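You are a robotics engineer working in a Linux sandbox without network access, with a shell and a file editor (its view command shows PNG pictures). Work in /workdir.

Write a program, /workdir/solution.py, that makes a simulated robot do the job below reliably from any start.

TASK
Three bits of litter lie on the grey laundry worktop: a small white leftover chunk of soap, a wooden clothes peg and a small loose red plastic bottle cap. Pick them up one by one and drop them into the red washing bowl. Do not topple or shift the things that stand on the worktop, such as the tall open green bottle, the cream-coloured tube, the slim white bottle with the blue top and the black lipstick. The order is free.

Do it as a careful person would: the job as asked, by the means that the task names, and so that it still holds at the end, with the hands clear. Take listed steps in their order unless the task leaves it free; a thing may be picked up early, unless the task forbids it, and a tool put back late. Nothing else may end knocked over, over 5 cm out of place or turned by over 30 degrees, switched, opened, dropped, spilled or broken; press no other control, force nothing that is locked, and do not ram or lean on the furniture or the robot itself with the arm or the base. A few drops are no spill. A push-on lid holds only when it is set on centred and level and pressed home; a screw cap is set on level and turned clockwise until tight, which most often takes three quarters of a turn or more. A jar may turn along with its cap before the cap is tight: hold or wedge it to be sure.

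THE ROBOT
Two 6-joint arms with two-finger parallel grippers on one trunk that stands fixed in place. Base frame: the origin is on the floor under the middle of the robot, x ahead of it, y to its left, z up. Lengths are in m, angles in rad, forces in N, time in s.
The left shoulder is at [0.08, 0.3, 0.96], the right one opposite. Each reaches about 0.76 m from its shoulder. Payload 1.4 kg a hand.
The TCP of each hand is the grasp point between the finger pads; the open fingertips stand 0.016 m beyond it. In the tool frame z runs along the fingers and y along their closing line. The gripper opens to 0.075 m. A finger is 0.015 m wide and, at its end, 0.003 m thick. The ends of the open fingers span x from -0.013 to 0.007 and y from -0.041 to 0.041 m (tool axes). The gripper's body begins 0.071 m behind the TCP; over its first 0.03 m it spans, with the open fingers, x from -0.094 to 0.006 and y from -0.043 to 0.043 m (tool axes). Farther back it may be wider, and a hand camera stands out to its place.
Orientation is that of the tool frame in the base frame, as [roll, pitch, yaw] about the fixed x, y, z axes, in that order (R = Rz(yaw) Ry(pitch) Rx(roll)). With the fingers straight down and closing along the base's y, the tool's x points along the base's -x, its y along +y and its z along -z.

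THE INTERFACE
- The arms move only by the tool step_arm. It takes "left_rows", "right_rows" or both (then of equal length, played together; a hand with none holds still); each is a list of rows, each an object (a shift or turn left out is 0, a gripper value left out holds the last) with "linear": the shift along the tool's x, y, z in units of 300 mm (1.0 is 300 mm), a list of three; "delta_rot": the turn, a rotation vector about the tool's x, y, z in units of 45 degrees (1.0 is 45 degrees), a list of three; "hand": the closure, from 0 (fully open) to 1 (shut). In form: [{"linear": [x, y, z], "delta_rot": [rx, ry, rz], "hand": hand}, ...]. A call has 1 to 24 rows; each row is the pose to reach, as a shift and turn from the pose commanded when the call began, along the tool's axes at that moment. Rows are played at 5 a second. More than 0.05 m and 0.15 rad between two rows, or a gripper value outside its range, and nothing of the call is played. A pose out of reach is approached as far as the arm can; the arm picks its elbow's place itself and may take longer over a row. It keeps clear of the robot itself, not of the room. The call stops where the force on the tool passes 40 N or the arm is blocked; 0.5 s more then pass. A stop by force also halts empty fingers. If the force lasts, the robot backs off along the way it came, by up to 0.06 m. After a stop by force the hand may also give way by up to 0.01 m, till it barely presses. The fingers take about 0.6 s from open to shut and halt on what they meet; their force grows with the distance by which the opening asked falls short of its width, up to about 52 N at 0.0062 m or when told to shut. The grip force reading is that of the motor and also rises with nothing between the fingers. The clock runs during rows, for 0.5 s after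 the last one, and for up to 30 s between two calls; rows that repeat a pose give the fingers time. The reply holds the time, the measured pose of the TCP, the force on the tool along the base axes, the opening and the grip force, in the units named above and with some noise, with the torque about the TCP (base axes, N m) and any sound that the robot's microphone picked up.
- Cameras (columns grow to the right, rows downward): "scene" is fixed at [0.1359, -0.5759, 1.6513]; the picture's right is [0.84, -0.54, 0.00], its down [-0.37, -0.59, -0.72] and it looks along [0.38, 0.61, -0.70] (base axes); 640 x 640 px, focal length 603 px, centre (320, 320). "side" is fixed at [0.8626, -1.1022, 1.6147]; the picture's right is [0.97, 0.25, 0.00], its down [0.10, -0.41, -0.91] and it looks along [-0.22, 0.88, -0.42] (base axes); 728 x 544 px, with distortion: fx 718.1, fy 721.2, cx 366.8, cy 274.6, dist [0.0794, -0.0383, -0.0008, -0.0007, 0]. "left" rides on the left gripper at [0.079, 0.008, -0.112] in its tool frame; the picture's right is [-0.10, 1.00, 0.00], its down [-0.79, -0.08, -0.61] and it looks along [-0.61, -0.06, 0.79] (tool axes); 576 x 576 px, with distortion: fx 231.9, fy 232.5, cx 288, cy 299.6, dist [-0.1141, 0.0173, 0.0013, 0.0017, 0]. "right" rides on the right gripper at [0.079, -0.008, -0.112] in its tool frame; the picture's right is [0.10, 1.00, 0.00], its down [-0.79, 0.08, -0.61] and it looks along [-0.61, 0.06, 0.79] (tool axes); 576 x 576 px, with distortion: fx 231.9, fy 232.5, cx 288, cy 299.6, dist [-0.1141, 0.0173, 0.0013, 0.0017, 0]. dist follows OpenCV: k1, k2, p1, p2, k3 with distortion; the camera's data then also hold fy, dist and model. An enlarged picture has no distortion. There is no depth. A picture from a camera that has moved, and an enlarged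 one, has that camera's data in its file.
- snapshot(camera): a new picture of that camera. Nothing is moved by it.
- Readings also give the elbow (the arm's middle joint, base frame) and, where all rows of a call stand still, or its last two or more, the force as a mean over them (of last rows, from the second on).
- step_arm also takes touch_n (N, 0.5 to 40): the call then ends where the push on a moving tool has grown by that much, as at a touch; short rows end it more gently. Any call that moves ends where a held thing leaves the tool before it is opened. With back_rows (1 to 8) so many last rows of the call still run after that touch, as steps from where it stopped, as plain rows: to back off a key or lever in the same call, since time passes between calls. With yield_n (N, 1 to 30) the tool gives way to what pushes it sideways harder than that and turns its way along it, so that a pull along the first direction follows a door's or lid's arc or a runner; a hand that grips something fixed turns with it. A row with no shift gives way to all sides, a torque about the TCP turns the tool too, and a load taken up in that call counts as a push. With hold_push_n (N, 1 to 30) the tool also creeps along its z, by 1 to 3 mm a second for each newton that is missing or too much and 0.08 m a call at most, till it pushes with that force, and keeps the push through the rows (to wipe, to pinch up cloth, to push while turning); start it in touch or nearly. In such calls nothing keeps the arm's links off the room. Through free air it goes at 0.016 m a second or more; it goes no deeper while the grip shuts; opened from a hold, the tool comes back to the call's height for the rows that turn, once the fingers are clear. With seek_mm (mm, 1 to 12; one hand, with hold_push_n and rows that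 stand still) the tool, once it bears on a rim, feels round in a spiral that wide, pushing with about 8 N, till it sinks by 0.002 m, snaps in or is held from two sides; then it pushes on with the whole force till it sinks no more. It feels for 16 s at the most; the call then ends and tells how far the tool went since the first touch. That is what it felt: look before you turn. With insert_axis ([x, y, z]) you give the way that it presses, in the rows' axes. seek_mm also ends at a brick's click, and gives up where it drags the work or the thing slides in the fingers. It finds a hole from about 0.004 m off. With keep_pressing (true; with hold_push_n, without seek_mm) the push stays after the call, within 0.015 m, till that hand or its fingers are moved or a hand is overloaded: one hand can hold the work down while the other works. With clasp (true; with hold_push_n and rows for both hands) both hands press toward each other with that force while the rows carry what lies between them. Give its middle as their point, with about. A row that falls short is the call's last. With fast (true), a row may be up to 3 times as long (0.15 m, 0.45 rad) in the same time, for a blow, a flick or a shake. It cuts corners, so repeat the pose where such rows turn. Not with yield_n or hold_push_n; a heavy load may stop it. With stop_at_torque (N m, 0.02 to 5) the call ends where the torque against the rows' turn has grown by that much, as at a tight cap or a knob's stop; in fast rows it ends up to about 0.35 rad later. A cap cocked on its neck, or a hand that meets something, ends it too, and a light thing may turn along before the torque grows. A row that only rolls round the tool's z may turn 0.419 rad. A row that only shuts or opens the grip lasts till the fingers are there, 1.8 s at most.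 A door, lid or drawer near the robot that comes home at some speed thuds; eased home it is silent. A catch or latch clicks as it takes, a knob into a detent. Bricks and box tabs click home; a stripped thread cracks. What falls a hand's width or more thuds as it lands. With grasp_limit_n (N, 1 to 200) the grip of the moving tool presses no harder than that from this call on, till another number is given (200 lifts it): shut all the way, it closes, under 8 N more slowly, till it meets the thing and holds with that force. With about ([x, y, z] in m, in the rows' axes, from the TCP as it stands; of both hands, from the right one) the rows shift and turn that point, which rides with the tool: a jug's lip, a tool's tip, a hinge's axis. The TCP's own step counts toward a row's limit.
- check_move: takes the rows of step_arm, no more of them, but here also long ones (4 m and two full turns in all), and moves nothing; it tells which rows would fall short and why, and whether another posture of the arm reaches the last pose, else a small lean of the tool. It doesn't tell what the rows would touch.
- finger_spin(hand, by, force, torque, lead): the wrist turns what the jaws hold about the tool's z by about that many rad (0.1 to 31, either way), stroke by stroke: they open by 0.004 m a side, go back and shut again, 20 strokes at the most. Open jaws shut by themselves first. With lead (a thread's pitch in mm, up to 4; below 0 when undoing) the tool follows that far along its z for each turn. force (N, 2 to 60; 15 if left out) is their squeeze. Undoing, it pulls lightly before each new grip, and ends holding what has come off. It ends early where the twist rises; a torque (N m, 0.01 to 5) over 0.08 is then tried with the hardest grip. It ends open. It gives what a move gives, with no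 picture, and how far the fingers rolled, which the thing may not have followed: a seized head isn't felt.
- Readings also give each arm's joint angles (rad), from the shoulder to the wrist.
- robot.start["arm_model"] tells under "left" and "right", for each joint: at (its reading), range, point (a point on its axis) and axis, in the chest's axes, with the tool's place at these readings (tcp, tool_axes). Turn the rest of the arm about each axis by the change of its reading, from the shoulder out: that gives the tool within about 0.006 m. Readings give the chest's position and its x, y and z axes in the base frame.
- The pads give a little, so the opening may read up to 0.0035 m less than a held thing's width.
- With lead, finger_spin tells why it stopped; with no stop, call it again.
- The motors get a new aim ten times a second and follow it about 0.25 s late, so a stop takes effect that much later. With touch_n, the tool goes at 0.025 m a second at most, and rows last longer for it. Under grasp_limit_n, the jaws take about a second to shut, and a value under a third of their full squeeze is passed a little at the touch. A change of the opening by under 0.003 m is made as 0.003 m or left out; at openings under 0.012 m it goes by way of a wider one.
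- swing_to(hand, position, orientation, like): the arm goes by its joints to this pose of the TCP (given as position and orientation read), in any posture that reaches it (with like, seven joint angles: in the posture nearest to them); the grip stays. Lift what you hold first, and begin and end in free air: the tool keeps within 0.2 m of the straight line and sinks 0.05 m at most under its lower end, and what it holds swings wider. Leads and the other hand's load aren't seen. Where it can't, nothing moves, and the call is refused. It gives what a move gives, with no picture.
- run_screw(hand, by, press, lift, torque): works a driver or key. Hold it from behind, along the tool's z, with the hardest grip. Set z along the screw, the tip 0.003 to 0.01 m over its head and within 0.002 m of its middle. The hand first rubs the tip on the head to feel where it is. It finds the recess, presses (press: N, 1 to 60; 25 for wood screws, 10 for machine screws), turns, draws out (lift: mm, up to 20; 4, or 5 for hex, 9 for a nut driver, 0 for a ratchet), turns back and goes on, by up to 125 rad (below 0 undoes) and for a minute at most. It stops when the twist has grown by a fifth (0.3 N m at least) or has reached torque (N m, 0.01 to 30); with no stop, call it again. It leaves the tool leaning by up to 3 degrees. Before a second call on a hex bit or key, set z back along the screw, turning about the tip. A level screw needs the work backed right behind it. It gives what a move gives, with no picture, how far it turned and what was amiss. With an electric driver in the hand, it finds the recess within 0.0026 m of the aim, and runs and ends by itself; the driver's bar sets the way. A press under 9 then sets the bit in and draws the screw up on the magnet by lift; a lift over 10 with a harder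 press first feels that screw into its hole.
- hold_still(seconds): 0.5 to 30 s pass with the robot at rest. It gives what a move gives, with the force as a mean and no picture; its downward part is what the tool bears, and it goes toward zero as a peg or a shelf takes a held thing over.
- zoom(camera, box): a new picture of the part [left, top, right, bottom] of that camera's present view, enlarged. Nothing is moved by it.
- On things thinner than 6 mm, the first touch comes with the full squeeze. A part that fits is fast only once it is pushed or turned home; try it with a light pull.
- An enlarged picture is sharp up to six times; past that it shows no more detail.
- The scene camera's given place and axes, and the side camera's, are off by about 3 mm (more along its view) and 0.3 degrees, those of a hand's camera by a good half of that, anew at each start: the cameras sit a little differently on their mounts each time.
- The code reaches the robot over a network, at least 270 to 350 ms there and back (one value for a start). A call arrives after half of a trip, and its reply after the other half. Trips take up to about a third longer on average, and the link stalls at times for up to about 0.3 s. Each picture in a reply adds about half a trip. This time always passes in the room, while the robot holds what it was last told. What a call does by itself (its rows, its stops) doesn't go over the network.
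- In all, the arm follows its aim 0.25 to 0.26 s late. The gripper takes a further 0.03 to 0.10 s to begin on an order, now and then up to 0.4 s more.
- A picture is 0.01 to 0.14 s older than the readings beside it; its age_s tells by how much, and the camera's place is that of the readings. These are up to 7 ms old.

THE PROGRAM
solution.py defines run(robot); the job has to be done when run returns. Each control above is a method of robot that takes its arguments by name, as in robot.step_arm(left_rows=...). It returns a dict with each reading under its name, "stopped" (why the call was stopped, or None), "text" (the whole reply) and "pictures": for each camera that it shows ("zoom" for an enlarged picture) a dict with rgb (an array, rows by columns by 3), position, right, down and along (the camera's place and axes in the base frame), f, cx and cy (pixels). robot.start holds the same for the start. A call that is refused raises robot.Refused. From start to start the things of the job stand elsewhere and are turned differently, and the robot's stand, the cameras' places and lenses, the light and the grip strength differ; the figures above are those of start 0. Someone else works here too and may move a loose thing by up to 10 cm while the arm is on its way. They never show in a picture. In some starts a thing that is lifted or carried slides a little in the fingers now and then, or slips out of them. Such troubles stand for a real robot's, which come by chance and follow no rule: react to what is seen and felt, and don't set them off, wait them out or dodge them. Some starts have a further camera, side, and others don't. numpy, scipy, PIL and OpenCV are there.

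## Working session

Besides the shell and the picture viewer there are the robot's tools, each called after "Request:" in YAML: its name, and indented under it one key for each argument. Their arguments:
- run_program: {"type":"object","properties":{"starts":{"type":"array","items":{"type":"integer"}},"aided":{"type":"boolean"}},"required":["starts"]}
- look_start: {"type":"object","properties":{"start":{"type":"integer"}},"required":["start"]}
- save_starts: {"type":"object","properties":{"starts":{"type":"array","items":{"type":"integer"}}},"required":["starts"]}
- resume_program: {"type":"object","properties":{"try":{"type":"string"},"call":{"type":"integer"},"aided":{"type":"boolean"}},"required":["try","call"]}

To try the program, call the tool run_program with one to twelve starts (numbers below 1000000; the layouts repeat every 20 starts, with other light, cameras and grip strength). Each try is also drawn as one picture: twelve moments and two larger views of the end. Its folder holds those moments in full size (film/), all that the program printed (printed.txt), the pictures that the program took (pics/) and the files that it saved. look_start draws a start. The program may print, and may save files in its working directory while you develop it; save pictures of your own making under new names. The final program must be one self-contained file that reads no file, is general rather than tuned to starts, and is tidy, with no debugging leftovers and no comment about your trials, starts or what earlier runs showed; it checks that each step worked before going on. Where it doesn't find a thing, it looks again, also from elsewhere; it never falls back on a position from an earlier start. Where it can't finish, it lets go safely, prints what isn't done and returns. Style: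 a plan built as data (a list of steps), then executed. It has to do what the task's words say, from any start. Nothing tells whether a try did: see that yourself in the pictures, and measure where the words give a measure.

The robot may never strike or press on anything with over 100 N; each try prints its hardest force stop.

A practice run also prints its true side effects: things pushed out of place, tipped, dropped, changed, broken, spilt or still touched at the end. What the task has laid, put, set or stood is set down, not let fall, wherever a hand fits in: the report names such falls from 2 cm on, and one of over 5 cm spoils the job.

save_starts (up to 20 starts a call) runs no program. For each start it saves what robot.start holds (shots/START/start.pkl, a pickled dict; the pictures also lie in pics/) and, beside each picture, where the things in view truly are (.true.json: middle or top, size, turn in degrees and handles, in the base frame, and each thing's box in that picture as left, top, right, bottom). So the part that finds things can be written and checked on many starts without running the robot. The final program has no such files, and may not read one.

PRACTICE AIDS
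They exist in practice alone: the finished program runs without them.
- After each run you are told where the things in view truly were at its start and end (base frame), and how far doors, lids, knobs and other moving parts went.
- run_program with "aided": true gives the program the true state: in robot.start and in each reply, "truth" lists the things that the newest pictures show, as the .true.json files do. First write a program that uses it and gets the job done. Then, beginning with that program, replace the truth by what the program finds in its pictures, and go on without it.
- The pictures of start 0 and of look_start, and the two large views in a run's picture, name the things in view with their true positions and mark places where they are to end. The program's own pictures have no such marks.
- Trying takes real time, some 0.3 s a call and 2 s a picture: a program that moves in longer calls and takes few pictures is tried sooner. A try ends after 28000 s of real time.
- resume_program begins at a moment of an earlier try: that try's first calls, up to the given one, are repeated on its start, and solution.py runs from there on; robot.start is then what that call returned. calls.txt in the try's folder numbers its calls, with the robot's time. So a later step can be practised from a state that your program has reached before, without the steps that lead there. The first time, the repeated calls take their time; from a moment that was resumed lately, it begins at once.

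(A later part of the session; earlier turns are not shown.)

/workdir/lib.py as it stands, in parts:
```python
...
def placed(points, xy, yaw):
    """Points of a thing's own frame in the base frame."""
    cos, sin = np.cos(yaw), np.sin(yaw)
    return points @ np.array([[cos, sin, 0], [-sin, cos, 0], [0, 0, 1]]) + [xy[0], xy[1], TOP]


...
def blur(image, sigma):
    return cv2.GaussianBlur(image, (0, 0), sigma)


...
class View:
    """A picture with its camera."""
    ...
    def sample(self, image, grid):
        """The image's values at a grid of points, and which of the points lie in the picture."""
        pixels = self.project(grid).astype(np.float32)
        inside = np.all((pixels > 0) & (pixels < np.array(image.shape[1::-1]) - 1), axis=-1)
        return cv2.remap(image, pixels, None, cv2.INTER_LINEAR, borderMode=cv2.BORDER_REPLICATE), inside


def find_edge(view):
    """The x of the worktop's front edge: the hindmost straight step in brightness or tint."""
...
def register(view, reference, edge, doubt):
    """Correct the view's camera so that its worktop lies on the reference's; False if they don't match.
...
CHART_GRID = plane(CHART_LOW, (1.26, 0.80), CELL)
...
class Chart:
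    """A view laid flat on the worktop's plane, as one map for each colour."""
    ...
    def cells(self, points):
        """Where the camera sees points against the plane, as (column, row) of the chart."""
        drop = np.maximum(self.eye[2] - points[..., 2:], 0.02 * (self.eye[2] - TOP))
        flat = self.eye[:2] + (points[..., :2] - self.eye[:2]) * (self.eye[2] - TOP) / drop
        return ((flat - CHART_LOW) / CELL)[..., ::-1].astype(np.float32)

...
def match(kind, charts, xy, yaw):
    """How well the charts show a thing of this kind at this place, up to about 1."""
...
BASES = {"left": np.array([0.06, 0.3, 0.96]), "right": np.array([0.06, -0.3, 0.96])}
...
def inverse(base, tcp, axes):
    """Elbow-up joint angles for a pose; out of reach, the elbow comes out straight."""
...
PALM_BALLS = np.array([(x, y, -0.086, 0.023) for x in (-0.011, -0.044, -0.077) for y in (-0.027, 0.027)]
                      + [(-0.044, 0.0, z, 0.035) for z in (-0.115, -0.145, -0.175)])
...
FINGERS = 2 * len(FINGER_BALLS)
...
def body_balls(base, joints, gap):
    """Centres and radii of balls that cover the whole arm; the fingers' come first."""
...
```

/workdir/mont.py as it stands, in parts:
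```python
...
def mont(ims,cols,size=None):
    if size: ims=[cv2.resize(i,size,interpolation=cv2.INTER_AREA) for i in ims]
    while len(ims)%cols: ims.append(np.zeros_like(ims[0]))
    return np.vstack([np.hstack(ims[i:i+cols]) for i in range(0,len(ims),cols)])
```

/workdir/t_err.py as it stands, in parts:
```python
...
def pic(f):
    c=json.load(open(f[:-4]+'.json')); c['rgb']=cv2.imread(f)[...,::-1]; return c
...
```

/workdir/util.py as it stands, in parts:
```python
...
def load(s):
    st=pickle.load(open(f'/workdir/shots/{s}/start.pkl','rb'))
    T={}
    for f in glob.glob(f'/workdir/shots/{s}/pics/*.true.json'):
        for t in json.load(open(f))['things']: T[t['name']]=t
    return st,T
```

Request:
run_program:
  starts: [7,10,11,12,13,16,17]
  aided: true

```text
start 7: the program ran to its end; ended at 649 s after 219 calls; force stops 0; side effects: none; picture: runs/013_start7/film.png
truly, at the start (base frame, m): bar of soap middle [0.616, -0.322, 0.918], turned -84.0 degrees; washing bowl middle [0.764, -0.02, 0.95], turned -180.0 degrees; clothes peg middle [0.527, -0.057, 0.915], turned 124.0 degrees; lid middle [0.604, 0.12, 0.924], turned -180.0 degrees; hand cream tube middle [0.771, -0.406, 0.997], turned -105.0 degrees; conditioner bottle middle [0.753, -0.173, 0.981], turned -162.0 degrees; lipstick middle [0.624, 0.28, 0.935], turned -180.0 degrees; tumble dryer start button middle [0.532, -0.232, 0.76], slid to -0.0 (shut 0.0, open 0.002); washing machine start button middle [0.532, 0.374, 0.76], slid to -0.0 (shut 0.0, open 0.002); scrubbing brush middle [0.558, 0.453, 0.952], turned -90.0 degrees; lipstick cap middle [0.624, 0.28, 0.96], turned -180.0 degrees; tumble dryer power button middle [0.532, -0.127, 0.76], slid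 to -0.0 (shut 0.0, open 0.002); tumble dryer water tank middle [0.606, 0.211, 0.768], slid to 0.0 (shut 0.0, open 0.2); washing machine power button middle [0.532, 0.479, 0.76], slid to -0.0 (shut 0.0, open 0.002); tumble dryer program dial middle [0.524, 0.028, 0.776], turned to -0.0 degrees (shut 0.0, open 315.0); washing machine program dial middle [0.524, 0.634, 0.776], turned to -0.0 degrees (shut 0.0, open 315.0)
truly, at the end (base frame, m): bar of soap middle [0.616, -0.322, 0.918], turned -84.0 degrees; washing bowl middle [0.764, -0.02, 0.95], turned 180.0 degrees; clothes peg middle [0.774, -0.006, 0.92], turned 111.0 degrees; lid middle [0.72, 0.019, 0.932], turned -108.0 degrees; hand cream tube middle [0.771, -0.406, 0.997], turned -105.0 degrees; conditioner bottle middle [0.753, -0.173, 0.981], turned -162.0 degrees; lipstick middle [0.624, 0.28, 0.935], turned -180.0 degrees; scrubbing brush middle [0.558, 0.453, 0.952], turned -90.0 degrees; kitchen scale tare button middle [0.532, 0.655, 0.929], slid to -0.0 (shut 0.0, open 0.002); washing machine program dial middle [0.524, 0.634, 0.776], turned to -0.0 degrees (shut 0.0, open 315.0)
truly, parts that move: tumble dryer start button slides from 0 (shut) to 2 (open) mm: -0 at the start, -0 to -0 on the way, -0 at the end; washing machine start button slides from 0 (shut) to 2 (open) mm: -0 at the start, -0 to -0 on the way, -0 at the end; tumble dryer power button slides from 0 (shut) to 2 (open) mm: -0 at the start, -0 to -0 on the way, -0 at the end; tumble dryer water tank slides from 0 (shut) to 200 (open) mm: 0 at the start, 0 to 0 on the way, 0 at the end; washing machine power button slides from 0 (shut) to 2 (open) mm: -0 at the start, -0 to -0 on the way, -0 at the end; tumble dryer program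 dial turns from 0 (shut) to 315 (open) degrees: -0 at the start, -0 to -0 on the way, -0 at the end; washing machine program dial turns from 0 (shut) to 315 (open) degrees: -0 at the start, -0 to -0 on the way, -0 at the end; conditioner flip lid turns from 0 (shut) to 150 (open) degrees: -0 at the start, -0 to -0 on the way, -0 at the end
Setback with the soap: the soap is not where it was
The cap is in the bowl.
The peg is in the bowl.
Setback with the soap: the soap is not where it was
Setback with the soap: the soap is not where it was
Setback with the soap: the soap is not where it was
Setback with the soap: the soap is not where it was
Setback with the soap: the soap is not where it was
Not done: the soap has not been seen in the bowl.

start 10: the program ran to its end; ended at 208 s after 88 calls; force stops 0; side effects: none; picture: runs/013_start10/film.png
truly, at the start (base frame, m): bar of soap middle [0.533, -0.144, 0.918], turned 141.0 degrees; washing bowl middle [0.73, 0.118, 0.95], turned -180.0 degrees; clothes peg middle [0.513, 0.066, 0.915], turned -143.0 degrees; lid middle [0.57, 0.258, 0.924], turned 180.0 degrees; hand cream tube middle [0.641, -0.209, 0.997], turned 59.0 degrees; conditioner bottle middle [0.818, -0.236, 0.981], turned 100.0 degrees; lipstick middle [0.59, 0.418, 0.935], turned 180.0 degrees; lipstick cap middle [0.59, 0.418, 0.96], turned 180.0 degrees; tumble dryer water tank middle [0.606, 0.311, 0.768], slid to 0.0 (shut 0.0, open 0.2); tumble dryer program dial middle [0.524, 0.128, 0.776], turned to -0.0 degrees (shut 0.0, open 315.0); tumble dryer start button middle [0.532, -0.132, 0.76], slid to -0.0 (shut 0.0, open 0.002); washing machine start button middle [0.532, 0.474, 0.76], slid to -0.0 (shut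 0.0, open 0.002); scrubbing brush middle [0.558, 0.553, 0.952], turned -90.0 degrees; tumble dryer power button middle [0.532, -0.027, 0.76], slid to -0.0 (shut 0.0, open 0.002); washing machine power button middle [0.532, 0.579, 0.76], slid to -0.0 (shut 0.0, open 0.002); toilet cleaner bottle middle [0.782, 0.317, 1.041], turned -82.0 degrees
truly, at the end (base frame, m): bar of soap middle [0.718, 0.12, 0.922], turned 162.0 degrees; washing bowl middle [0.73, 0.118, 0.95], turned 180.0 degrees; clothes peg middle [0.772, 0.111, 0.929], turned 151.0 degrees; lid middle [0.698, 0.128, 0.945], turned -168.0 degrees; hand cream tube middle [0.641, -0.209, 0.997], turned 59.0 degrees; conditioner bottle middle [0.818, -0.236, 0.981], turned 100.0 degrees; lipstick middle [0.59, 0.418, 0.935], turned 180.0 degrees; scrubbing brush middle [0.558, 0.553, 0.952], turned -90.0 degrees; lipstick cap middle [0.59, 0.418, 0.96], turned 180.0 degrees
truly, parts that move: tumble dryer water tank slides from 0 (shut) to 200 (open) mm: 0 at the start, 0 to 0 on the way, 0 at the end; tumble dryer program dial turns from 0 (shut) to 315 (open) degrees: -0 at the start, -0 to -0 on the way, -0 at the end; tumble dryer start button slides from 0 (shut) to 2 (open) mm: -0 at the start, -0 to -0 on the way, -0 at the end; washing machine start button slides from 0 (shut) to 2 (open) mm: -0 at the start, -0 to -0 on the way, -0 at the end; tumble dryer power button slides from 0 (shut) to 2 (open) mm: -0 at the start, -0 to -0 on the way, -0 at the end; washing machine power button slides from 0 (shut) to 2 (open) mm: -0 at the start, -0 to -0 on the way, -0 at the end; washing machine program dial turns from 0 (shut) to 315 (open) degrees: -0 at the start, -0 to -0 on the way, -0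 at the end; laundry liquid pump slides from 0 (shut) to 30 (open) mm: -0 at the start, -0 to -0 on the way, -0 at the end
The soap is in the bowl.
The cap is in the bowl.
The peg is in the bowl.

start 11: the program ran to its end; ended at 214 s after 91 calls; force stops 0; side effects: none; picture: runs/013_start11/film.png
truly, at the start (base frame, m): bar of soap middle [0.521, -0.139, 0.918], turned 126.0 degrees; washing bowl middle [0.73, 0.017, 0.95], turned -180.0 degrees; clothes peg middle [0.5, -0.045, 0.915], turned -47.0 degrees; lid middle [0.57, 0.157, 0.924], turned 180.0 degrees; hand cream tube middle [0.683, -0.255, 0.997], turned 29.0 degrees; conditioner bottle middle [0.804, -0.305, 0.981], turned 96.0 degrees; lipstick middle [0.59, 0.317, 0.935], turned 180.0 degrees; lipstick cap middle [0.59, 0.317, 0.96], turned 180.0 degrees; tumble dryer program dial middle [0.524, 0.128, 0.776], turned to -0.0 degrees (shut 0.0, open 315.0); tumble dryer water tank middle [0.606, 0.311, 0.768], slid to 0.0 (shut 0.0, open 0.2); tumble dryer start button middle [0.532, -0.132, 0.76], slid to -0.0 (shut 0.0, open 0.002); washing machine start button middle [0.532, 0.474, 0.76], slid to -0.0 (shut 0.0, open 0.002); scrubbing brush middle [0.558, 0.553, 0.952], turned -90.0 degrees; tumble dryer power button middle [0.532, -0.027, 0.76], slid to -0.0 (shut 0.0, open 0.002); washing machine power button middle [0.532, 0.579, 0.76], slid to -0.0 (shut 0.0, open 0.002); toilet cleaner bottle middle [0.76, 0.34, 1.041], turned -88.0 degrees
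truly, at the end (base frame, m): bar of soap middle [0.752, 0.002, 0.922], turned 174.0 degrees; washing bowl middle [0.73, 0.017, 0.95], turned 180.0 degrees; clothes peg middle [0.774, -0.026, 0.934], turned -117.0 degrees; lid middle [0.707, 0.074, 0.932], turned 65.0 degrees; hand cream tube middle [0.683, -0.255, 0.997], turned 29.0 degrees; conditioner bottle middle [0.804, -0.305, 0.981], turned 96.0 degrees; lipstick middle [0.59, 0.317, 0.935], turned 180.0 degrees; scrubbing brush middle [0.558, 0.553, 0.952], turned -90.0 degrees; kitchen scale tare button middle [0.532, 0.755, 0.929], slid to -0.0 (shut 0.0, open 0.002); lipstick cap middle [0.59, 0.317, 0.96], turned 180.0 degrees
truly, parts that move: tumble dryer program dial turns from 0 (shut) to 315 (open) degrees: -0 at the start, -0 to -0 on the way, -0 at the end; tumble dryer water tank slides from 0 (shut) to 200 (open) mm: 0 at the start, 0 to 0 on the way, 0 at the end; tumble dryer start button slides from 0 (shut) to 2 (open) mm: -0 at the start, -0 to -0 on the way, -0 at the end; washing machine start button slides from 0 (shut) to 2 (open) mm: -0 at the start, -0 to -0 on the way, -0 at the end; tumble dryer power button slides from 0 (shut) to 2 (open) mm: -0 at the start, -0 to -0 on the way, -0 at the end; washing machine power button slides from 0 (shut) to 2 (open) mm: -0 at the start, -0 to -0 on the way, -0 at the end; conditioner flip lid turns from 0 (shut) to 150 (open) degrees: -0 at the start, -0 to -0 on the way, -0 at the end; kitchen scale tare button slides from 0 (shut) to 2 (open) mm: -0 at the start, -0 to -0 on the way, -0 at the end
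The soap is in the bowl.
The cap is in the bowl.
The peg is in the bowl.

start 12: the program ran to its end; ended at 213 s after 88 calls; force stops 0; side effects: none; picture: runs/013_start12/film.png
truly, at the start (base frame, m): bar of soap middle [0.577, -0.154, 0.918], turned 118.0 degrees; washing bowl middle [0.761, -0.02, 0.95], turned -180.0 degrees; clothes peg middle [0.481, -0.002, 0.915], turned 81.0 degrees; lid middle [0.601, 0.12, 0.924], turned -180.0 degrees; hand cream tube middle [0.691, -0.359, 0.997], turned -155.0 degrees; conditioner bottle middle [0.766, -0.4, 0.981], turned -120.0 degrees; lipstick middle [0.621, 0.28, 0.935], turned -180.0 degrees; tumble dryer start button middle [0.532, -0.232, 0.76], slid to -0.0 (shut 0.0, open 0.002); washing machine start button middle [0.532, 0.374, 0.76], slid to -0.0 (shut 0.0, open 0.002); scrubbing brush middle [0.558, 0.453, 0.952], turned -90.0 degrees; lipstick cap middle [0.621, 0.28, 0.96], turned -180.0 degrees; tumble dryer power button middle [0.532, -0.127, 0.76], slid to -0.0 (shut 0.0, open 0.002); washing machine power button middle [0.532, 0.479, 0.76], slid to -0.0 (shut 0.0, open 0.002); tumble dryer water tank middle [0.606, 0.211, 0.768], slid to 0.0 (shut 0.0, open 0.2); tumble dryer program dial middle [0.524, 0.028, 0.776], turned to -0.0 degrees (shut 0.0, open 315.0); washing machine program dial middle [0.524, 0.634, 0.776], turned to -0.0 degrees (shut 0.0, open 315.0)
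truly, at the end (base frame, m): bar of soap middle [0.804, -0.031, 0.922], turned 152.0 degrees; washing bowl middle [0.762, -0.02, 0.95], turned -180.0 degrees; clothes peg middle [0.78, 0.024, 0.92], turned -30.0 degrees; lid middle [0.717, 0.019, 0.932], turned -109.0 degrees; hand cream tube middle [0.691, -0.359, 0.997], turned -155.0 degrees; conditioner bottle middle [0.766, -0.4, 0.981], turned -120.0 degrees; lipstick middle [0.621, 0.28, 0.935], turned -180.0 degrees; scrubbing brush middle [0.558, 0.453, 0.952], turned -90.0 degrees; kitchen scale tare button middle [0.532, 0.655, 0.929], slid to -0.0 (shut 0.0, open 0.002)
truly, parts that move: tumble dryer start button slides from 0 (shut) to 2 (open) mm: -0 at the start, -0 to -0 on the way, -0 at the end; washing machine start button slides from 0 (shut) to 2 (open) mm: -0 at the start, -0 to -0 on the way, -0 at the end; tumble dryer power button slides from 0 (shut) to 2 (open) mm: -0 at the start, -0 to -0 on the way, -0 at the end; washing machine power button slides from 0 (shut) to 2 (open) mm: -0 at the start, -0 to -0 on the way, -0 at the end; tumble dryer water tank slides from 0 (shut) to 200 (open) mm: 0 at the start, 0 to 0 on the way, 0 at the end; tumble dryer program dial turns from 0 (shut) to 315 (open) degrees: -0 at the start, -0 to -0 on the way, -0 at the end; washing machine program dial turns from 0 (shut) to 315 (open) degrees: -0 at the start, -0 to -0 on the way, -0 at the end; conditioner flip lid turns from 0 (shut) to 150 (open) degrees: -0 at the start, -0 to -0 on the way, -0 at the end
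The soap is in the bowl.
The cap is in the bowl.
The peg is in the bowl.

start 13: the program ran to its end; ended at 279 s after 110 calls; force stops 0; side effects: none; picture: runs/013_start13/film.png
truly, at the start (base frame, m): bar of soap middle [0.586, -0.288, 0.918], turned 120.0 degrees; washing bowl middle [0.73, 0.022, 0.95], turned -180.0 degrees; clothes peg middle [0.531, 0.061, 0.915], turned 56.0 degrees; lid middle [0.57, 0.162, 0.924], turned 180.0 degrees; hand cream tube middle [0.662, -0.303, 0.997], turned -92.0 degrees; conditioner bottle middle [0.791, -0.206, 0.981], turned 1.0 degrees; lipstick middle [0.59, 0.322, 0.935], turned 180.0 degrees; tumble dryer start button middle [0.532, -0.232, 0.76], slid to -0.0 (shut 0.0, open 0.002); washing machine start button middle [0.532, 0.374, 0.76], slid to -0.0 (shut 0.0, open 0.002); lipstick cap middle [0.59, 0.322, 0.96], turned 180.0 degrees; scrubbing brush middle [0.558, 0.453, 0.952], turned -90.0 degrees; tumble dryer power button middle [0.532, -0.127, 0.76], slid to -0.0 (shut 0.0, open 0.002); tumble dryer water tank middle [0.606, 0.211, 0.768], slid to 0.0 (shut 0.0, open 0.2); washing machine power button middle [0.532, 0.479, 0.76], slid to -0.0 (shut 0.0, open 0.002); tumble dryer program dial middle [0.524, 0.028, 0.776], turned to -0.0 degrees (shut 0.0, open 315.0); washing machine program dial middle [0.524, 0.634, 0.776], turned to -0.0 degrees (shut 0.0, open 315.0)
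truly, at the end (base frame, m): bar of soap middle [0.705, 0.007, 0.922], turned -141.0 degrees; washing bowl middle [0.73, 0.022, 0.95], turned 180.0 degrees; clothes peg middle [0.755, 0.065, 0.92], turned -52.0 degrees; lid middle [0.669, 0.052, 0.936], turned -85.0 degrees; hand cream tube middle [0.662, -0.303, 0.997], turned -92.0 degrees; conditioner bottle middle [0.791, -0.206, 0.981], turned 1.0 degrees; lipstick middle [0.59, 0.322, 0.935], turned 180.0 degrees; scrubbing brush middle [0.558, 0.453, 0.952], turned -90.0 degrees; kitchen scale tare button middle [0.532, 0.655, 0.929], slid to -0.0 (shut 0.0, open 0.002); lipstick cap middle [0.59, 0.322, 0.96], turned 180.0 degrees
truly, parts that move: tumble dryer start button slides from 0 (shut) to 2 (open) mm: -0 at the start, -0 to -0 on the way, -0 at the end; washing machine start button slides from 0 (shut) to 2 (open) mm: -0 at the start, -0 to -0 on the way, -0 at the end; tumble dryer power button slides from 0 (shut) to 2 (open) mm: -0 at the start, -0 to -0 on the way, -0 at the end; tumble dryer water tank slides from 0 (shut) to 200 (open) mm: 0 at the start, 0 to 0 on the way, 0 at the end; washing machine power button slides from 0 (shut) to 2 (open) mm: -0 at the start, -0 to -0 on the way, -0 at the end; tumble dryer program dial turns from 0 (shut) to 315 (open) degrees: -0 at the start, -0 to -0 on the way, -0 at the end; washing machine program dial turns from 0 (shut) to 315 (open) degrees: -0 at the start, -0 to -0 on the way, -0 at the end; kitchen scale tare button slides from 0 (shut) to 2 (open) mm: -0 at the start, -0 to -0 on the way, -0 at the end
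Setback with the soap: the soap is not where it was
The cap is in the bowl.
The peg is in the bowl.
The soap is in the bowl.

start 16: the program ran to its end; ended at 258 s after 105 calls; force stops 0; side effects: none; picture: runs/013_start16/film.png
truly, at the start (base frame, m): bar of soap middle [0.607, -0.268, 0.918], turned -131.0 degrees; washing bowl middle [0.73, -0.055, 0.95], turned -180.0 degrees; clothes peg middle [0.529, -0.192, 0.915], turned -177.0 degrees; lid middle [0.57, 0.085, 0.924], turned 180.0 degrees; hand cream tube middle [0.543, -0.409, 0.997], turned 144.0 degrees; conditioner bottle middle [0.744, -0.346, 0.981], turned 104.0 degrees; lipstick middle [0.59, 0.245, 0.935], turned 180.0 degrees; tumble dryer start button middle [0.532, -0.232, 0.76], slid to -0.0 (shut 0.0, open 0.002); lipstick cap middle [0.59, 0.245, 0.96], turned 180.0 degrees; scrubbing brush middle [0.558, 0.453, 0.952], turned -90.0 degrees; tumble dryer water tank middle [0.606, 0.211, 0.768], slid to 0.0 (shut 0.0, open 0.2); tumble dryer power button middle [0.532, -0.127, 0.76], slid to -0.0 (shut 0.0, open 0.002); washing machine power button middle [0.532, 0.479, 0.76], slid to -0.0 (shut 0.0, open 0.002); tumble dryer program dial middle [0.524, 0.028, 0.776], turned to -0.0 degrees (shut 0.0, open 315.0); washing machine program dial middle [0.524, 0.634, 0.776], turned to -0.0 degrees (shut 0.0, open 315.0); toilet cleaner bottle middle [0.746, 0.209, 1.041], turned -73.0 degrees
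truly, at the end (base frame, m): bar of soap middle [0.731, -0.041, 0.922], turned -150.0 degrees; washing bowl middle [0.73, -0.055, 0.95], turned -180.0 degrees; clothes peg middle [0.685, -0.074, 0.919], turned -94.0 degrees; lid middle [0.672, -0.023, 0.936], turned -74.0 degrees; hand cream tube middle [0.543, -0.409, 0.997], turned 144.0 degrees; conditioner bottle middle [0.744, -0.346, 0.981], turned 104.0 degrees; lipstick middle [0.59, 0.245, 0.935], turned 180.0 degrees; scrubbing brush middle [0.558, 0.453, 0.952], turned -90.0 degrees
truly, parts that move: tumble dryer start button slides from 0 (shut) to 2 (open) mm: -0 at the start, -0 to -0 on the way, -0 at the end; tumble dryer water tank slides from 0 (shut) to 200 (open) mm: 0 at the start, 0 to 0 on the way, 0 at the end; tumble dryer power button slides from 0 (shut) to 2 (open) mm: -0 at the start, -0 to -0 on the way, -0 at the end; washing machine power button slides from 0 (shut) to 2 (open) mm: -0 at the start, -0 to -0 on the way, -0 at the end; tumble dryer program dial turns from 0 (shut) to 315 (open) degrees: -0 at the start, -0 to -0 on the way, -0 at the end; washing machine program dial turns from 0 (shut) to 315 (open) degrees: -0 at the start, -0 to -0 on the way, -0 at the end; conditioner flip lid turns from 0 (shut) to 150 (open) degrees: -0 at the start, -0 to -0 on the way, -0 at the end; laundry liquid pump slides from 0 (shut) to 30 (open) mm: -0 at the start, -0 to -0 on the way, -0 at the end
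The soap is in the bowl.
The cap is in the bowl.
Setback with the peg: the peg is not where it was
The peg is in the bowl.

start 17: the program ran to its end; ended at 215 s after 85 calls; force stops 0; side effects: none; picture: runs/013_start17/film.png
truly, at the start (base frame, m): bar of soap middle [0.57, -0.182, 0.918], turned 34.0 degrees; washing bowl middle [0.73, 0.009, 0.95], turned -180.0 degrees; clothes peg middle [0.494, 0.056, 0.915], turned 50.0 degrees; lid middle [0.57, 0.149, 0.924], turned 180.0 degrees; hand cream tube middle [0.73, -0.39, 0.997], turned -39.0 degrees; conditioner bottle middle [0.783, -0.286, 0.981], turned -14.0 degrees; lipstick middle [0.59, 0.309, 0.935], turned 180.0 degrees; tumble dryer start button middle [0.532, -0.232, 0.76], slid to -0.0 (shut 0.0, open 0.002); washing machine start button middle [0.532, 0.374, 0.76], slid to -0.0 (shut 0.0, open 0.002); lipstick cap middle [0.59, 0.309, 0.96], turned 180.0 degrees; scrubbing brush middle [0.558, 0.453, 0.952], turned -90.0 degrees; tumble dryer power button middle [0.532, -0.127, 0.76], slid to -0.0 (shut 0.0, open 0.002); washing machine power button middle [0.532, 0.479, 0.76], slid to -0.0 (shut 0.0, open 0.002); tumble dryer water tank middle [0.606, 0.211, 0.768], slid to 0.0 (shut 0.0, open 0.2); tumble dryer program dial middle [0.524, 0.028, 0.776], turned to -0.0 degrees (shut 0.0, open 315.0); washing machine program dial middle [0.524, 0.634, 0.776], turned to -0.0 degrees (shut 0.0, open 315.0)
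truly, at the end (base frame, m): bar of soap middle [0.784, 0.009, 0.922], turned -124.0 degrees; washing bowl middle [0.74, 0.017, 0.95], turned -179.0 degrees; clothes peg middle [0.742, 0.027, 0.929], turned -13.0 degrees; lid middle [0.694, 0.038, 0.932], turned -111.0 degrees; hand cream tube middle [0.73, -0.39, 0.997], turned -39.0 degrees; conditioner bottle middle [0.783, -0.286, 0.981], turned -14.0 degrees; lipstick middle [0.59, 0.309, 0.935], turned 180.0 degrees; scrubbing brush middle [0.558, 0.453, 0.952], turned -90.0 degrees; washing machine program dial middle [0.524, 0.634, 0.776], turned to -0.0 degrees (shut 0.0, open 315.0); lipstick cap middle [0.59, 0.309, 0.96], turned 180.0 degrees
truly, parts that move: tumble dryer start button slides from 0 (shut) to 2 (open) mm: -0 at the start, -0 to -0 on the way, -0 at the end; washing machine start button slides from 0 (shut) to 2 (open) mm: -0 at the start, -0 to -0 on the way, -0 at the end; tumble dryer power button slides from 0 (shut) to 2 (open) mm: -0 at the start, -0 to -0 on the way, -0 at the end; washing machine power button slides from 0 (shut) to 2 (open) mm: -0 at the start, -0 to -0 on the way, -0 at the end; tumble dryer water tank slides from 0 (shut) to 200 (open) mm: 0 at the start, 0 to 0 on the way, 0 at the end; tumble dryer program dial turns from 0 (shut) to 315 (open) degrees: -0 at the start, -0 to -0 on the way, -0 at the end; washing machine program dial turns from 0 (shut) to 315 (open) degrees: -0 at the start, -0 to -0 on the way, -0 at the end; conditioner flip lid turns from 0 (shut) to 150 (open) degrees: -0 at the start, -0 to -0 on the way, -0 at the end
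The soap is in the bowl.
The cap is in the bowl.
The peg is in the bowl.
```

```bash
cd /workdir; cut -c1-260 runs/013_start7/debug.txt | grep -v " reg " | head -50; echo ----; grep -E "sight|SETBACK|TRUTH soap" runs/013_start13/debug.txt; echo ---; grep -E "sight|SETBACK|TRUTH peg" runs/013_start16/debug.txt; echo; grep -E "TRUTH bowl|release" runs/013_start17/debug.txt
```

```text
[0]       TRUTH soap [616.0, -322.0, 918.0] -84.0 0 
[0]       TRUTH bowl [764.0, -20.0, 950.0] -180.0 0 
[0]       TRUTH peg [527.0, -57.0, 915.0] 124.0 0 
[0]       TRUTH cap [604.0, 120.0, 924.0] -180.0 0 
[0]       TRUTH tube [771.0, -406.0, 997.0] -105.0 0 
[0]       TRUTH slim [753.0, -173.0, 981.0] -162.0 0 
[0]       TRUTH lips [624.0, 280.0, 935.0] -180.0 0 
[0]       TRUTH brus [558.0, 453.0, 952.0] -90.0 0 
[6]    see2 e0.468 bowl(767,-13,0|0.75) gree(757,254,0|0.43) brus(560,469,92|0.59) slim(755,-162,0|0.31) tube(773,-399,71|0.63) lips(625,292,0|0.66) cap(606,130,0|0.69) peg(529,-46,123|0.40) soap(619,-312,99|0.66)
[7]       TRUTH gree [757.0, 250.0, 1041.0] -130.0 0 
[12]    see4 e0.468 bowl(767,-12,0|0.80) gree(757,254,0|0.43) brus(558,469,93|0.57) slim(755,-163,0|0.39) tube(774,-399,71|0.61) lips(626,292,0|0.72) cap(606,130,0|0.79) peg(530,-48,125|0.51) soap(619,-312,100|0.69)
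[12] choose soap t38 right tcp [190.0, -499.0, 948.0] lean 1 gap 75.0 elbow 1.68/1.66 lead [-2.0, -0.0, -2.0] load  cost 1.9
[13]       TRUTH jug [922.0, -173.0, 973.0] -90.0 0 
[16]    see~3 e0.468 bowl(767,-13,0|0.75) gree(757,254,0|0.43) brus(559,468,93|0.59) slim(755,-162,0|0.31) tube(774,-399,73|0.63) lips(625,292,0|0.66) cap(606,130,0|0.71) peg(528,-44,125|0.51)
[16]    sight soap [617.1, -313.3] 95.0 0.33
[16] approach soap t46 right tcp [563.0, -322.0, 997.0] lean 36 gap 75.0 elbow 0.94/0.99 lead [4.0, 2.0, -2.0] load  cost 1.9
[18]    sight soap [617.1, -312.3] 93.0 0.07
[18] SETBACK the soap is not where it was
[18] descend soap t52 right tcp [586.0, -317.0, 965.0] lean 36 gap 75.0 elbow 0.92/0.98 lead [3.0, 1.0, -2.0] load  
[23]    see~2 e0.468 bowl(767,-13,0|0.75) gree(757,254,0|0.43) brus(560,469,92|0.59) slim(755,-162,0|0.31) tube(774,-399,74|0.63) lips(625,292,0|0.66) cap(606,130,0|0.68) peg(529,-46,123|0.40) soap(619,-312,99|0.66)
[23] choose cap t61 left tcp [189.0, 498.0, 949.0] lean 1 gap 75.0 elbow 1.67/1.69 lead [-1.0, 1.0, -4.0] load  cost 0.5
[28]    see~3 e0.468 bowl(767,-13,0|0.76) gree(757,254,0|0.43) brus(552,466,100|0.40) slim(755,-162,0|0.31) tube(774,-399,73|0.64) lips(625,291,0|0.70) cap(606,130,0|0.77) peg(529,-47,123|0.46) soap(619,-312,100|0.68)
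[28]    sight cap [606.0, 130.0] 0.0 0.76
[28] approach cap t70 left tcp [554.0, 149.0, 999.0] lean 36 gap 62.0 elbow 0.85/0.84 lead [3.0, -3.0, -3.0] load  cost 0.5
[30]    sight cap [606.0, 130.0] 0.0 0.77
[31]    settle [3.7, 1.1, -2.8] -> [-2.6, 1.1, -0.9] rot [-0.0, -0.2, -0.0] lead [1.5, 0.0, -3.7]
[34]    settle [2.2, -0.4, 1.4] -> [-1.8, 0.3, -0.2] rot [-0.0, -0.2, 0.0] lead [-2.1, 1.2, -4.6]
[34] descend cap t84 left tcp [605.0, 131.0, 929.0] lean 36 gap 62.0 elbow 0.72/0.70 lead [-2.0, 1.0, -5.0] load  
[35] grip cap t87 left tcp [603.0, 132.0, 926.0] lean 36 gap 34.7 elbow 0.73/0.71 lead [0.0, 0.0, -2.0] load [606.0, 130.0, 924.0] 
[36]       TRUTH cap [596.0, 122.0, 960.0] -180.0 2 moved 37
[36] lift cap t89 left tcp [596.0, 134.0, 963.0] lean 38 gap 34.7 elbow 0.75/0.74 lead [-2.0, 1.0, 9.0] load [599.0, 132.0, 961.0] 
[39]    see~3 e0.468 bowl(767,-13,0|0.75) gree(757,254,0|0.43) brus(559,475,93|0.33) slim(755,-162,0|0.31) tube(774,-399,74|0.63) lips(624,290,0|0.66) peg(528,-46,123|0.49) soap(619,-312,100|0.67)
[40]       TRUTH cap [723.0, 4.0, 1053.0] -173.0 54 moved 197
[41]       TRUTH cap [727.0, -1.0, 1047.0] -171.0 56 moved 9
[44]    see~3 e0.468 bowl(767,-13,0|0.72) gree(757,250,0|0.40) brus(561,437,92|0.60) slim(755,-162,0|0.31) tube(774,-399,74|0.63) peg(529,-46,123|0.40) soap(619,-312,100|0.68)
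[44] carry cap t99 left tcp [727.0, 9.0, 1047.0] lean 92 gap 34.7 elbow 0.73/0.71 lead [1.0, -3.0, -3.0] load [730.0, 6.0, 1048.0] 
[45]       TRUTH cap [719.0, 19.0, 932.0] -108.0 90 moved 117
[45] release cap t104 left tcp [726.0, 9.0, 1047.0] lean 91 gap 61.7 elbow 0.73/0.72 lead [1.0, -4.0, -3.0] load  
[48]    peek [766.0, -10.0] 0.8 {'pale': 0.0, 'scarlet': 12.8, 'wood': 0.0}
[52]    see~2 e0.468 bowl(767,-13,0|0.75) gree(757,254,0|0.43) brus(560,469,92|0.59) slim(755,-162,0|0.30) tube(774,-399,73|0.63) lips(625,292,0|0.66) peg(530,-48,123|0.40) soap(619,-312,100|0.66)
[52] choose peg t122 left tcp [191.0, 497.0, 948.0] lean 1 gap 74.7 elbow 1.68/1.69 lead [-3.0, 2.0, -2.0] load  cost 0.6
[57]    see~3 e0.468 bowl(767,-13,0|0.76) gree(757,254,0|0.43) brus(560,469,92|0.59) slim(755,-162,0|0.31) tube(774,-399,74|0.62) lips(625,292,0|0.67) peg(528,-44,123|0.45) soap(619,-312,100|0.67)
[57]    sight peg [526.9, -43.5] 123.0 0.46
[57] approach peg t132 left tcp [493.0, 12.0, 994.0] lean 40 gap 37.7 elbow 0.92/0.90 lead [2.0, -3.0, -2.0] load  cost 0.6
[59]    sight peg [526.4, -42.7] 123.0 0.47
[59]    settle [-1.7, -0.6, -5.0] -> [-1.7, -0.6, -5.0] rot [-0.1, -0.5, -0.3] lead [-0.1, -2.9, -3.9]
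[60]    settle [2.5, 0.7, -0.0] -> [2.5, 0.7, -0.0] rot [0.1, 0.1, -0.6] lead [2.4, -2.2, -3.9]
[60] descend peg t141 left tcp [519.0, -35.0, 927.0] lean 40 gap 37.7 elbow 0.83/0.80 lead [2.0, -2.0, -4.0] load  
[61] grip peg t144 left tcp [521.0, -37.0, 926.0] lean 40 gap 11.2 elbow 0.82/0.79 lead [-0.0, -0.0, -3.0] load [526.0, -43.0, 915.0] 
[62]       TRUTH peg [527.0, -58.0, 950.0] 122.0 2 moved 35
----
[0]       TRUTH soap [586.0, -288.0, 918.0] 120.0 0 
[17]    sight soap [590.9, -287.5] 123.0 0.61
[18]       TRUTH soap [643.0, -365.0, 918.0] 123.0 0 moved 96
[19]    sight soap [572.2, -279.3] 86.0 0.0
[19] SETBACK the soap is not where it was
[29]    sight cap [575.0, 160.0] 0.0 0.75
[31]    sight cap [575.0, 160.0] 0.0 0.75
[56]    sight peg [536.5, 59.7] 59.0 0.47
[58]    sight peg [536.5, 59.7] 57.0 0.46
[88]    sight soap [646.5, -365.4] 123.0 0.5
[90]    sight soap [646.5, -365.4] 119.0 0.44
[97]       TRUTH soap [601.0, -385.0, 954.0] 123.0 1 moved 59
[101]       TRUTH soap [673.0, -209.0, 1159.0] 111.0 29 moved 280
[102]       TRUTH soap [703.0, 5.0, 1041.0] 116.0 31 moved 246
[106]       TRUTH soap [705.0, 7.0, 922.0] -141.0 180 moved 119
---
[0]       TRUTH peg [529.0, -192.0, 915.0] -177.0 0 
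[17]    sight soap [614.1, -267.2] 47.0 0.69
[19]    sight soap [614.1, -267.2] 47.0 0.67
[43]    sight cap [577.0, 85.0] 0.0 0.76
[45]    sight cap [577.0, 85.0] 0.0 0.77
[66]    sight peg [533.0, -193.0] 3.0 0.47
[67]       TRUTH peg [534.0, -206.0, 915.0] -178.0 0 moved 15
[68]       TRUTH peg [550.0, -253.0, 915.0] -167.0 0 moved 50
[68]    sight peg [533.0, -193.0] 158.0 0.0
[68] SETBACK the peg is not where it was
[69]       TRUTH peg [556.0, -271.0, 915.0] -162.0 0 moved 19
[83]    sight peg [560.3, -273.5] 17.0 0.48
[85]    sight peg [561.2, -273.2] 17.0 0.49
[92]       TRUTH peg [555.0, -272.0, 956.0] -162.0 0 moved 41
[96]       TRUTH peg [714.0, -66.0, 1053.0] -159.0 50 moved 278
[97]       TRUTH peg [716.0, -60.0, 1056.0] -159.0 52 moved 7
[101]       TRUTH peg [685.0, -74.0, 919.0] -94.0 180 moved 141

[0]       TRUTH bowl [730.0, 9.0, 950.0] -180.0 0 
[32]       TRUTH bowl [740.0, 17.0, 950.0] -179.0 0 moved 13
[32] release soap t83 right tcp [698.0, -4.0, 1057.0] lean 84 gap 65.7 elbow 0.77/0.86 lead [-0.0, 2.0, -6.0] load  
[55] release cap t139 left tcp [710.0, 35.0, 1056.0] lean 84 gap 61.6 elbow 0.80/0.91 lead [1.0, -1.0, -7.0] load  
[81] release peg t198 right tcp [703.0, 3.0, 1061.0] lean 84 gap 38.2 elbow 0.69/0.77 lead [2.0, 0.0, -8.0] load  
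```

```bash
cd /workdir; ls runs/013_start7/pics | head -30; cat mont.py; cat t_sight.py
```

```text
000_left.json
000_left.png
000_right.json
000_right.png
000_scene.json
000_scene.png
000_side.json
000_side.png
007_scene.json
007_scene.png
008_side.json
008_side.png
011_left.json
011_left.png
016_right.json
016_right.png
021_right.json
021_right.png
022_scene.json
022_scene.png
023_side.json
023_side.png
025_right.json
025_right.png
031_scene.json
031_scene.png
032_side.json
032_side.png
036_left.json
036_left.png
import cv2,numpy as np,sys
def mont(ims,cols,size=None):
    if size: ims=[cv2.resize(i,size,interpolation=cv2.INTER_AREA) for i in ims]
    while len(ims)%cols: ims.append(np.zeros_like(ims[0]))
    return np.vstack([np.hstack(ims[i:i+cols]) for i in range(0,len(ims),cols)])
from t_err import *
def hand(run,f,gap=0.068):
    fs=sorted(glob.glob(run+'/pics/*.png')); ref=View(pic([x for x in fs if 'scene' in x][1])); edge=find_edge(ref)
    side,_,p,R,p2,R2=[c for c in collect(run) if c[1].startswith(f)][0]
    v=View(pic(run+'/pics/'+_)); register(v,ref,edge,(0.06,0.012))
    b,s=body_balls(BASES[side],inverse(BASES[side],p2,R2),gap); k=FINGERS+len(PALM_BALLS)
    return v,Chart(v,edge,(b[:k],s[:k]+0.001)),edge
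def panel(v,ch,name,xy,yaw=None):
    pl=fit(KINDS[name],[ch],np.array(xy)); print(name,1000*pl.xy,np.degrees(pl.yaw).round(),round(float(pl.score),2),[np.round(ch.compare(c,placed(p,pl.xy,pl.yaw)),2) for c,p in KINDS[name].parts])
    c=ch.cells(placed(np.array([0,0,0.01]),xy,0)).astype(int); w=np.s_[c[1]-48:c[1]+48,c[0]-48:c[0]+48]
    rgb=v.sample(v.rgb,CHART_GRID)[0][w][...,::-1]; m=np.dstack([ch.hidden[w]*120,ch.colours[KINDS[name].parts[0][0]][w]*255,0*ch.hidden[w]])
    ims=[cv2.resize(np.ascontiguousarray(i,np.uint8),None,fx=4,fy=4,interpolation=cv2.INTER_NEAREST) for i in (rgb,m)]
    h=cv2.convexHull(((ch.cells(placed(KINDS[name].parts[0][1],pl.xy,pl.yaw))-c+48.5)*4).astype(np.int32))
    for i in ims: cv2.polylines(i,[h],True,(0,0,255),1)
    return np.hstack([cv2.resize(v.rgb[...,::-1].astype(np.uint8),(384,384),interpolation=cv2.INTER_AREA)]+[np.ascontiguousarray(i[::-1,::-1]) for i in ims])
if __name__=='__main__':
    rows=[]
    for run,f,name,xy,gap in eval(sys.argv[1]):
        v,ch,_=hand('runs/'+run,f,gap); rows.append(panel(v,ch,name,xy))
    cv2.imwrite('/tmp/v.png',np.vstack(rows))
```

```bash
cd /workdir; python3 t_sight.py "[('013_start7','021','soap',(0.619,-0.312),0.066),('013_start7','025','soap',(0.619,-0.312),0.066)]"
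```

```text
soap [ 617.1 -313.2] 93.0 0.33 [array([ 0.4,  1.0])]
soap [ 617.0 -312.2] 93.0 0.07 [array([ 0.1,  1.0])]
```

View /tmp/v.png

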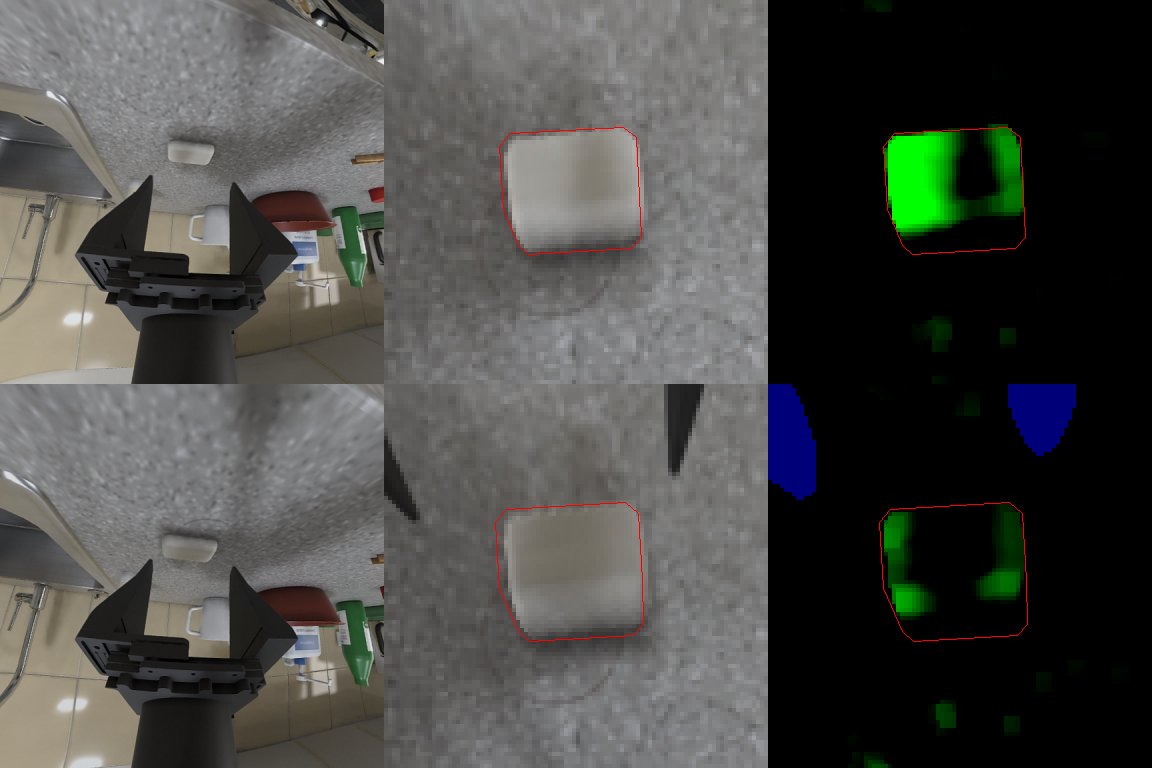

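```bash
cd /workdir; cat t_err.py | head -40; cat runs/013_start7/calls.txt | head -30 | cut -c1-150
```

```text
import sys,glob,json,pickle,os
from lib import *
np.set_printoptions(precision=1,suppress=True,linewidth=220,floatmode='fixed',sign=' ')
def pic(f):
    c=json.load(open(f[:-4]+'.json')); c['rgb']=cv2.imread(f)[...,::-1]; return c
MOUNT={}
def collect(run):
    cache=f'/tmp/err_{os.path.basename(run)}.pkl'
    if os.path.exists(cache): return pickle.load(open(cache,'rb'))
    fs=sorted(f for f in glob.glob(run+'/pics/*.png')); 
    ref=View(pic([f for f in fs if 'scene' in f][1])); edge=find_edge(ref); out=[]
    for f in fs:
        side='left' if 'left' in f else 'right' if 'right' in f else None
        if not side or '/000_' in f: continue
        v=View(pic(f)); s=1 if side=='left' else -1
        M=Rotation.from_matrix(np.column_stack([[-0.1*s,1,0],[-0.79,-0.08*s,-0.61],[-0.61,-0.06*s,0.79]])).as_matrix(); m=np.array([0.079,0.008*s,-0.112])
        R=v.axes@M.T; p=v.position-R@m
        if register(v,ref,edge,(0.06,0.012)):
            R2=v.axes@M.T; p2=v.position-R2@m; out.append((side,os.path.basename(f),p,R,p2,R2))
    pickle.dump(out,open(cache,'wb')); return out
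if __name__=='__main__':
  for run in sys.argv[1:]:
    print(run)
    for side,f,p,R,p2,R2 in sorted(collect(run),key=lambda o:o[0]):
        q=inverse(BASES[side],p,R); q2=inverse(BASES[side],p2,R2); w=turn_between(R,R2)
        print(f[:5],'q',' '.join('%5.2f'%x for x in q),'| dp',1000*(p2-p),'rot',np.degrees(w),'tool',np.degrees(w@R),'| dq',np.degrees(q2-q))
1 2.5 s step_arm
2 6.1 s step_arm
3 8.8 s step_arm
4 12.3 s step_arm
5 12.6 s snapshot
6 13.1 s snapshot
7 20.3 s step_arm
8 20.6 s snapshot
9 26.5 s step_arm
10 32.1 s step_arm
11 32.5 s snapshot
12 38.5 s step_arm
13 46.5 s step_arm
14 46.8 s snapshot
15 47.9 s snapshot
16 48.4 s snapshot
17 52.1 s step_arm
18 52.5 s snapshot
19 54.3 s step_arm
20 56.3 s step_arm
21 61.3 s step_arm
22 61.6 s snapshot
23 62.1 s snapshot
24 69.1 s step_arm
25 70.1 s step_arm
26 70.5 s snapshot
27 71.7 s snapshot
28 72.2 s snapshot
29 75.8 s step_arm
30 76.1 s snapshot
```

```bash
cd /workdir; cat > t_close.py <<'P'
"""Collect the hand views used for sighting, registered, into /tmp/close.pkl"""
from t_err import *; import re
from multiprocessing import Pool
cv2.setNumThreads(1)
def one(run):
    cache=f'/tmp/close_{os.path.basename(run)}.pkl'
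    if os.path.exists(cache): return pickle.load(open(cache,'rb'))
    log=pickle.load(open(run+'/log.pkl','rb')); fs=sorted(glob.glob(run+'/pics/*.png')); fs=[f for f in fs if '/000_' not in f]
    snaps=[i for i,(n,k,r) in enumerate(log) if n=='snapshot']; assert len(snaps)==len(fs),(run,len(snaps),len(fs)); file=dict(zip(snaps,fs))
    out=[]; prev={}
    for l in open(run+'/debug.txt'):
        m=re.match(r'\[(\d+)\]\s+sight (\w+) \[(\S+), (\S+)\] (\S+) (\S+)',l)
        if not m: continue
        c=int(m[1]); i=max(j for j in snaps if j<=c and log[j][1]['camera'] in BASES); side=log[i][1]['camera']
        ks=[j for j in snaps if j<i and log[j][1]['camera']=='scene']
        gap=[r[side+'_finger_gap'] for n,k,r in log[:i] if side+'_finger_gap' in r][-1]
        ref=View(pic(file[ks[0]])); edge=find_edge(ref); v=View(pic(file[i]))
        if not register(v,ref,edge,(0.06,0.012)): print('noreg',run,i); continue
        s=1 if side=='left' else -1
        M=Rotation.from_matrix(np.column_stack([[-0.1*s,1,0],[-0.79,-0.08*s,-0.61],[-0.61,-0.06*s,0.79]])).as_matrix(); R=v.axes@M.T; p=v.position-R@np.array([0.079,0.008*s,-0.112])
        b,sz=body_balls(BASES[side],inverse(BASES[side],p,R),gap); k=FINGERS+len(PALM_BALLS)
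        out.append(dict(run=os.path.basename(run),file=file[i],name=m[2],xy=np.array([float(m[3]),float(m[4])])/1000,score=float(m[6]),pos=v.position,axes=v.axes,edge=edge,balls=(b[:k],sz[:k]+0.001),half=c==i))
    pickle.dump(out,open(cache,'wb')); return out
def views():
    return sum(Pool(2).map(one,[r for r in sorted(glob.glob('runs/0*')) if r[5:8]>='011' and os.path.exists(r+'/log.pkl')]),[])
def chart_of(d):
    v=View(pic(d['file'])); v.position,v.axes=d['pos'],d['axes']; return v,Chart(v,d['edge'],d['balls'])
if __name__=='__main__':
    V=views(); print(len(V),[(d['run'][2:],d['score']) for d in V if d['name']=='soap'])
P
time python3 t_close.py
```

```text
116 [('1_start1', 0.68), ('1_start1', 0.6), ('1_start4', 0.62), ('1_start4', 0.56), ('1_start8', 0.63), ('1_start8', 0.52), ('2_start14', 0.67), ('2_start14', 0.6), ('2_start15', 0.71), ('2_start15', 0.7), ('2_start18', 0.63), ('2_start18', 0.46), ('2_start19', 0.67), ('2_start19', 0.61), ('2_start5', 0.67), ('2_start5', 0.05), ('2_start5', 0.63), ('2_start5', 0.53), ('2_start9', 0.62), ('2_start9', 0.28), ('2_start9', 0.65), ('2_start9', 0.29), ('2_start9', 0.64), ('2_start9', 0.34), ('3_start10', 0.69), ('3_start10', 0.64), ('3_start11', 0.54), ('3_start11', 0.51), ('3_start12', 0.6), ('3_start12', 0.51), ('3_start13', 0.61), ('3_start13', 0.0), ('3_start13', 0.5), ('3_start13', 0.44), ('3_start16', 0.69), ('3_start16', 0.67), ('3_start17', 0.65), ('3_start17', 0.62), ('3_start7', 0.33), ('3_start7', 0.07), ('3_start7', 0.34), ('3_start7', 0.14), ('3_start7', 0.32), ('3_start7', 0.09), ('3_start7', 0.33), ('3_start7', 0.1), ('3_start7', 0.35), ('3_start7', 0.08), ('3_start7', 0.34), ('3_start7', 0.07)]
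real	0m37.671s
user	1m10.477s
sys	0m1.598s
```

```bash
cd /workdir; cat > t_smooth.py <<'P'
from t_close import *; from mont import mont
V=[d for d in views() if d['name']=='soap']
seen=set(); rows=[]
def smooth_map(grey,usable):
    log=np.log(grey+8).astype(np.float32)
    rough=blur(np.abs(log-cv2.medianBlur(log,5)),1.2)
    w=usable.astype(np.float32); usual=blur(rough*w,14)/(blur(w,14)+1e-3)
    return rough/(usual+1e-4)
for d in V:
    k=(d['run'],d['half'])
    if k in seen or not (d['half'] or d['run'] in('013_start7',)): continue
    seen.add(k); v,ch=chart_of(d)
    c=ch.cells(placed(np.array([0,0,0.01]),d['xy'],0)).astype(int); w=np.s_[c[1]-36:c[1]+36,c[0]-36:c[0]+36]
    rgb=v.sample(v.rgb,CHART_GRID)[0]; grey=blur(rgb.mean(-1),0.6); x=CHART_GRID[...,0]
    r=smooth_map(grey,(ch.hidden==0)&(x>d['edge']))
    ims=[rgb[w][...,::-1],np.dstack([ch.hidden[w]*120,ch.colours['white'][w]*255,0*r[w]]),np.dstack([np.clip(r[w]*200,0,255)]*3)]
    rows.append(np.hstack([cv2.resize(np.ascontiguousarray(i[::-1,::-1],np.uint8),(144,144),interpolation=cv2.INTER_NEAREST) for i in ims]))
cv2.imwrite('/tmp/v.png',mont(rows,3))
P
python3 t_smooth.py
```

```text
(no output)
```

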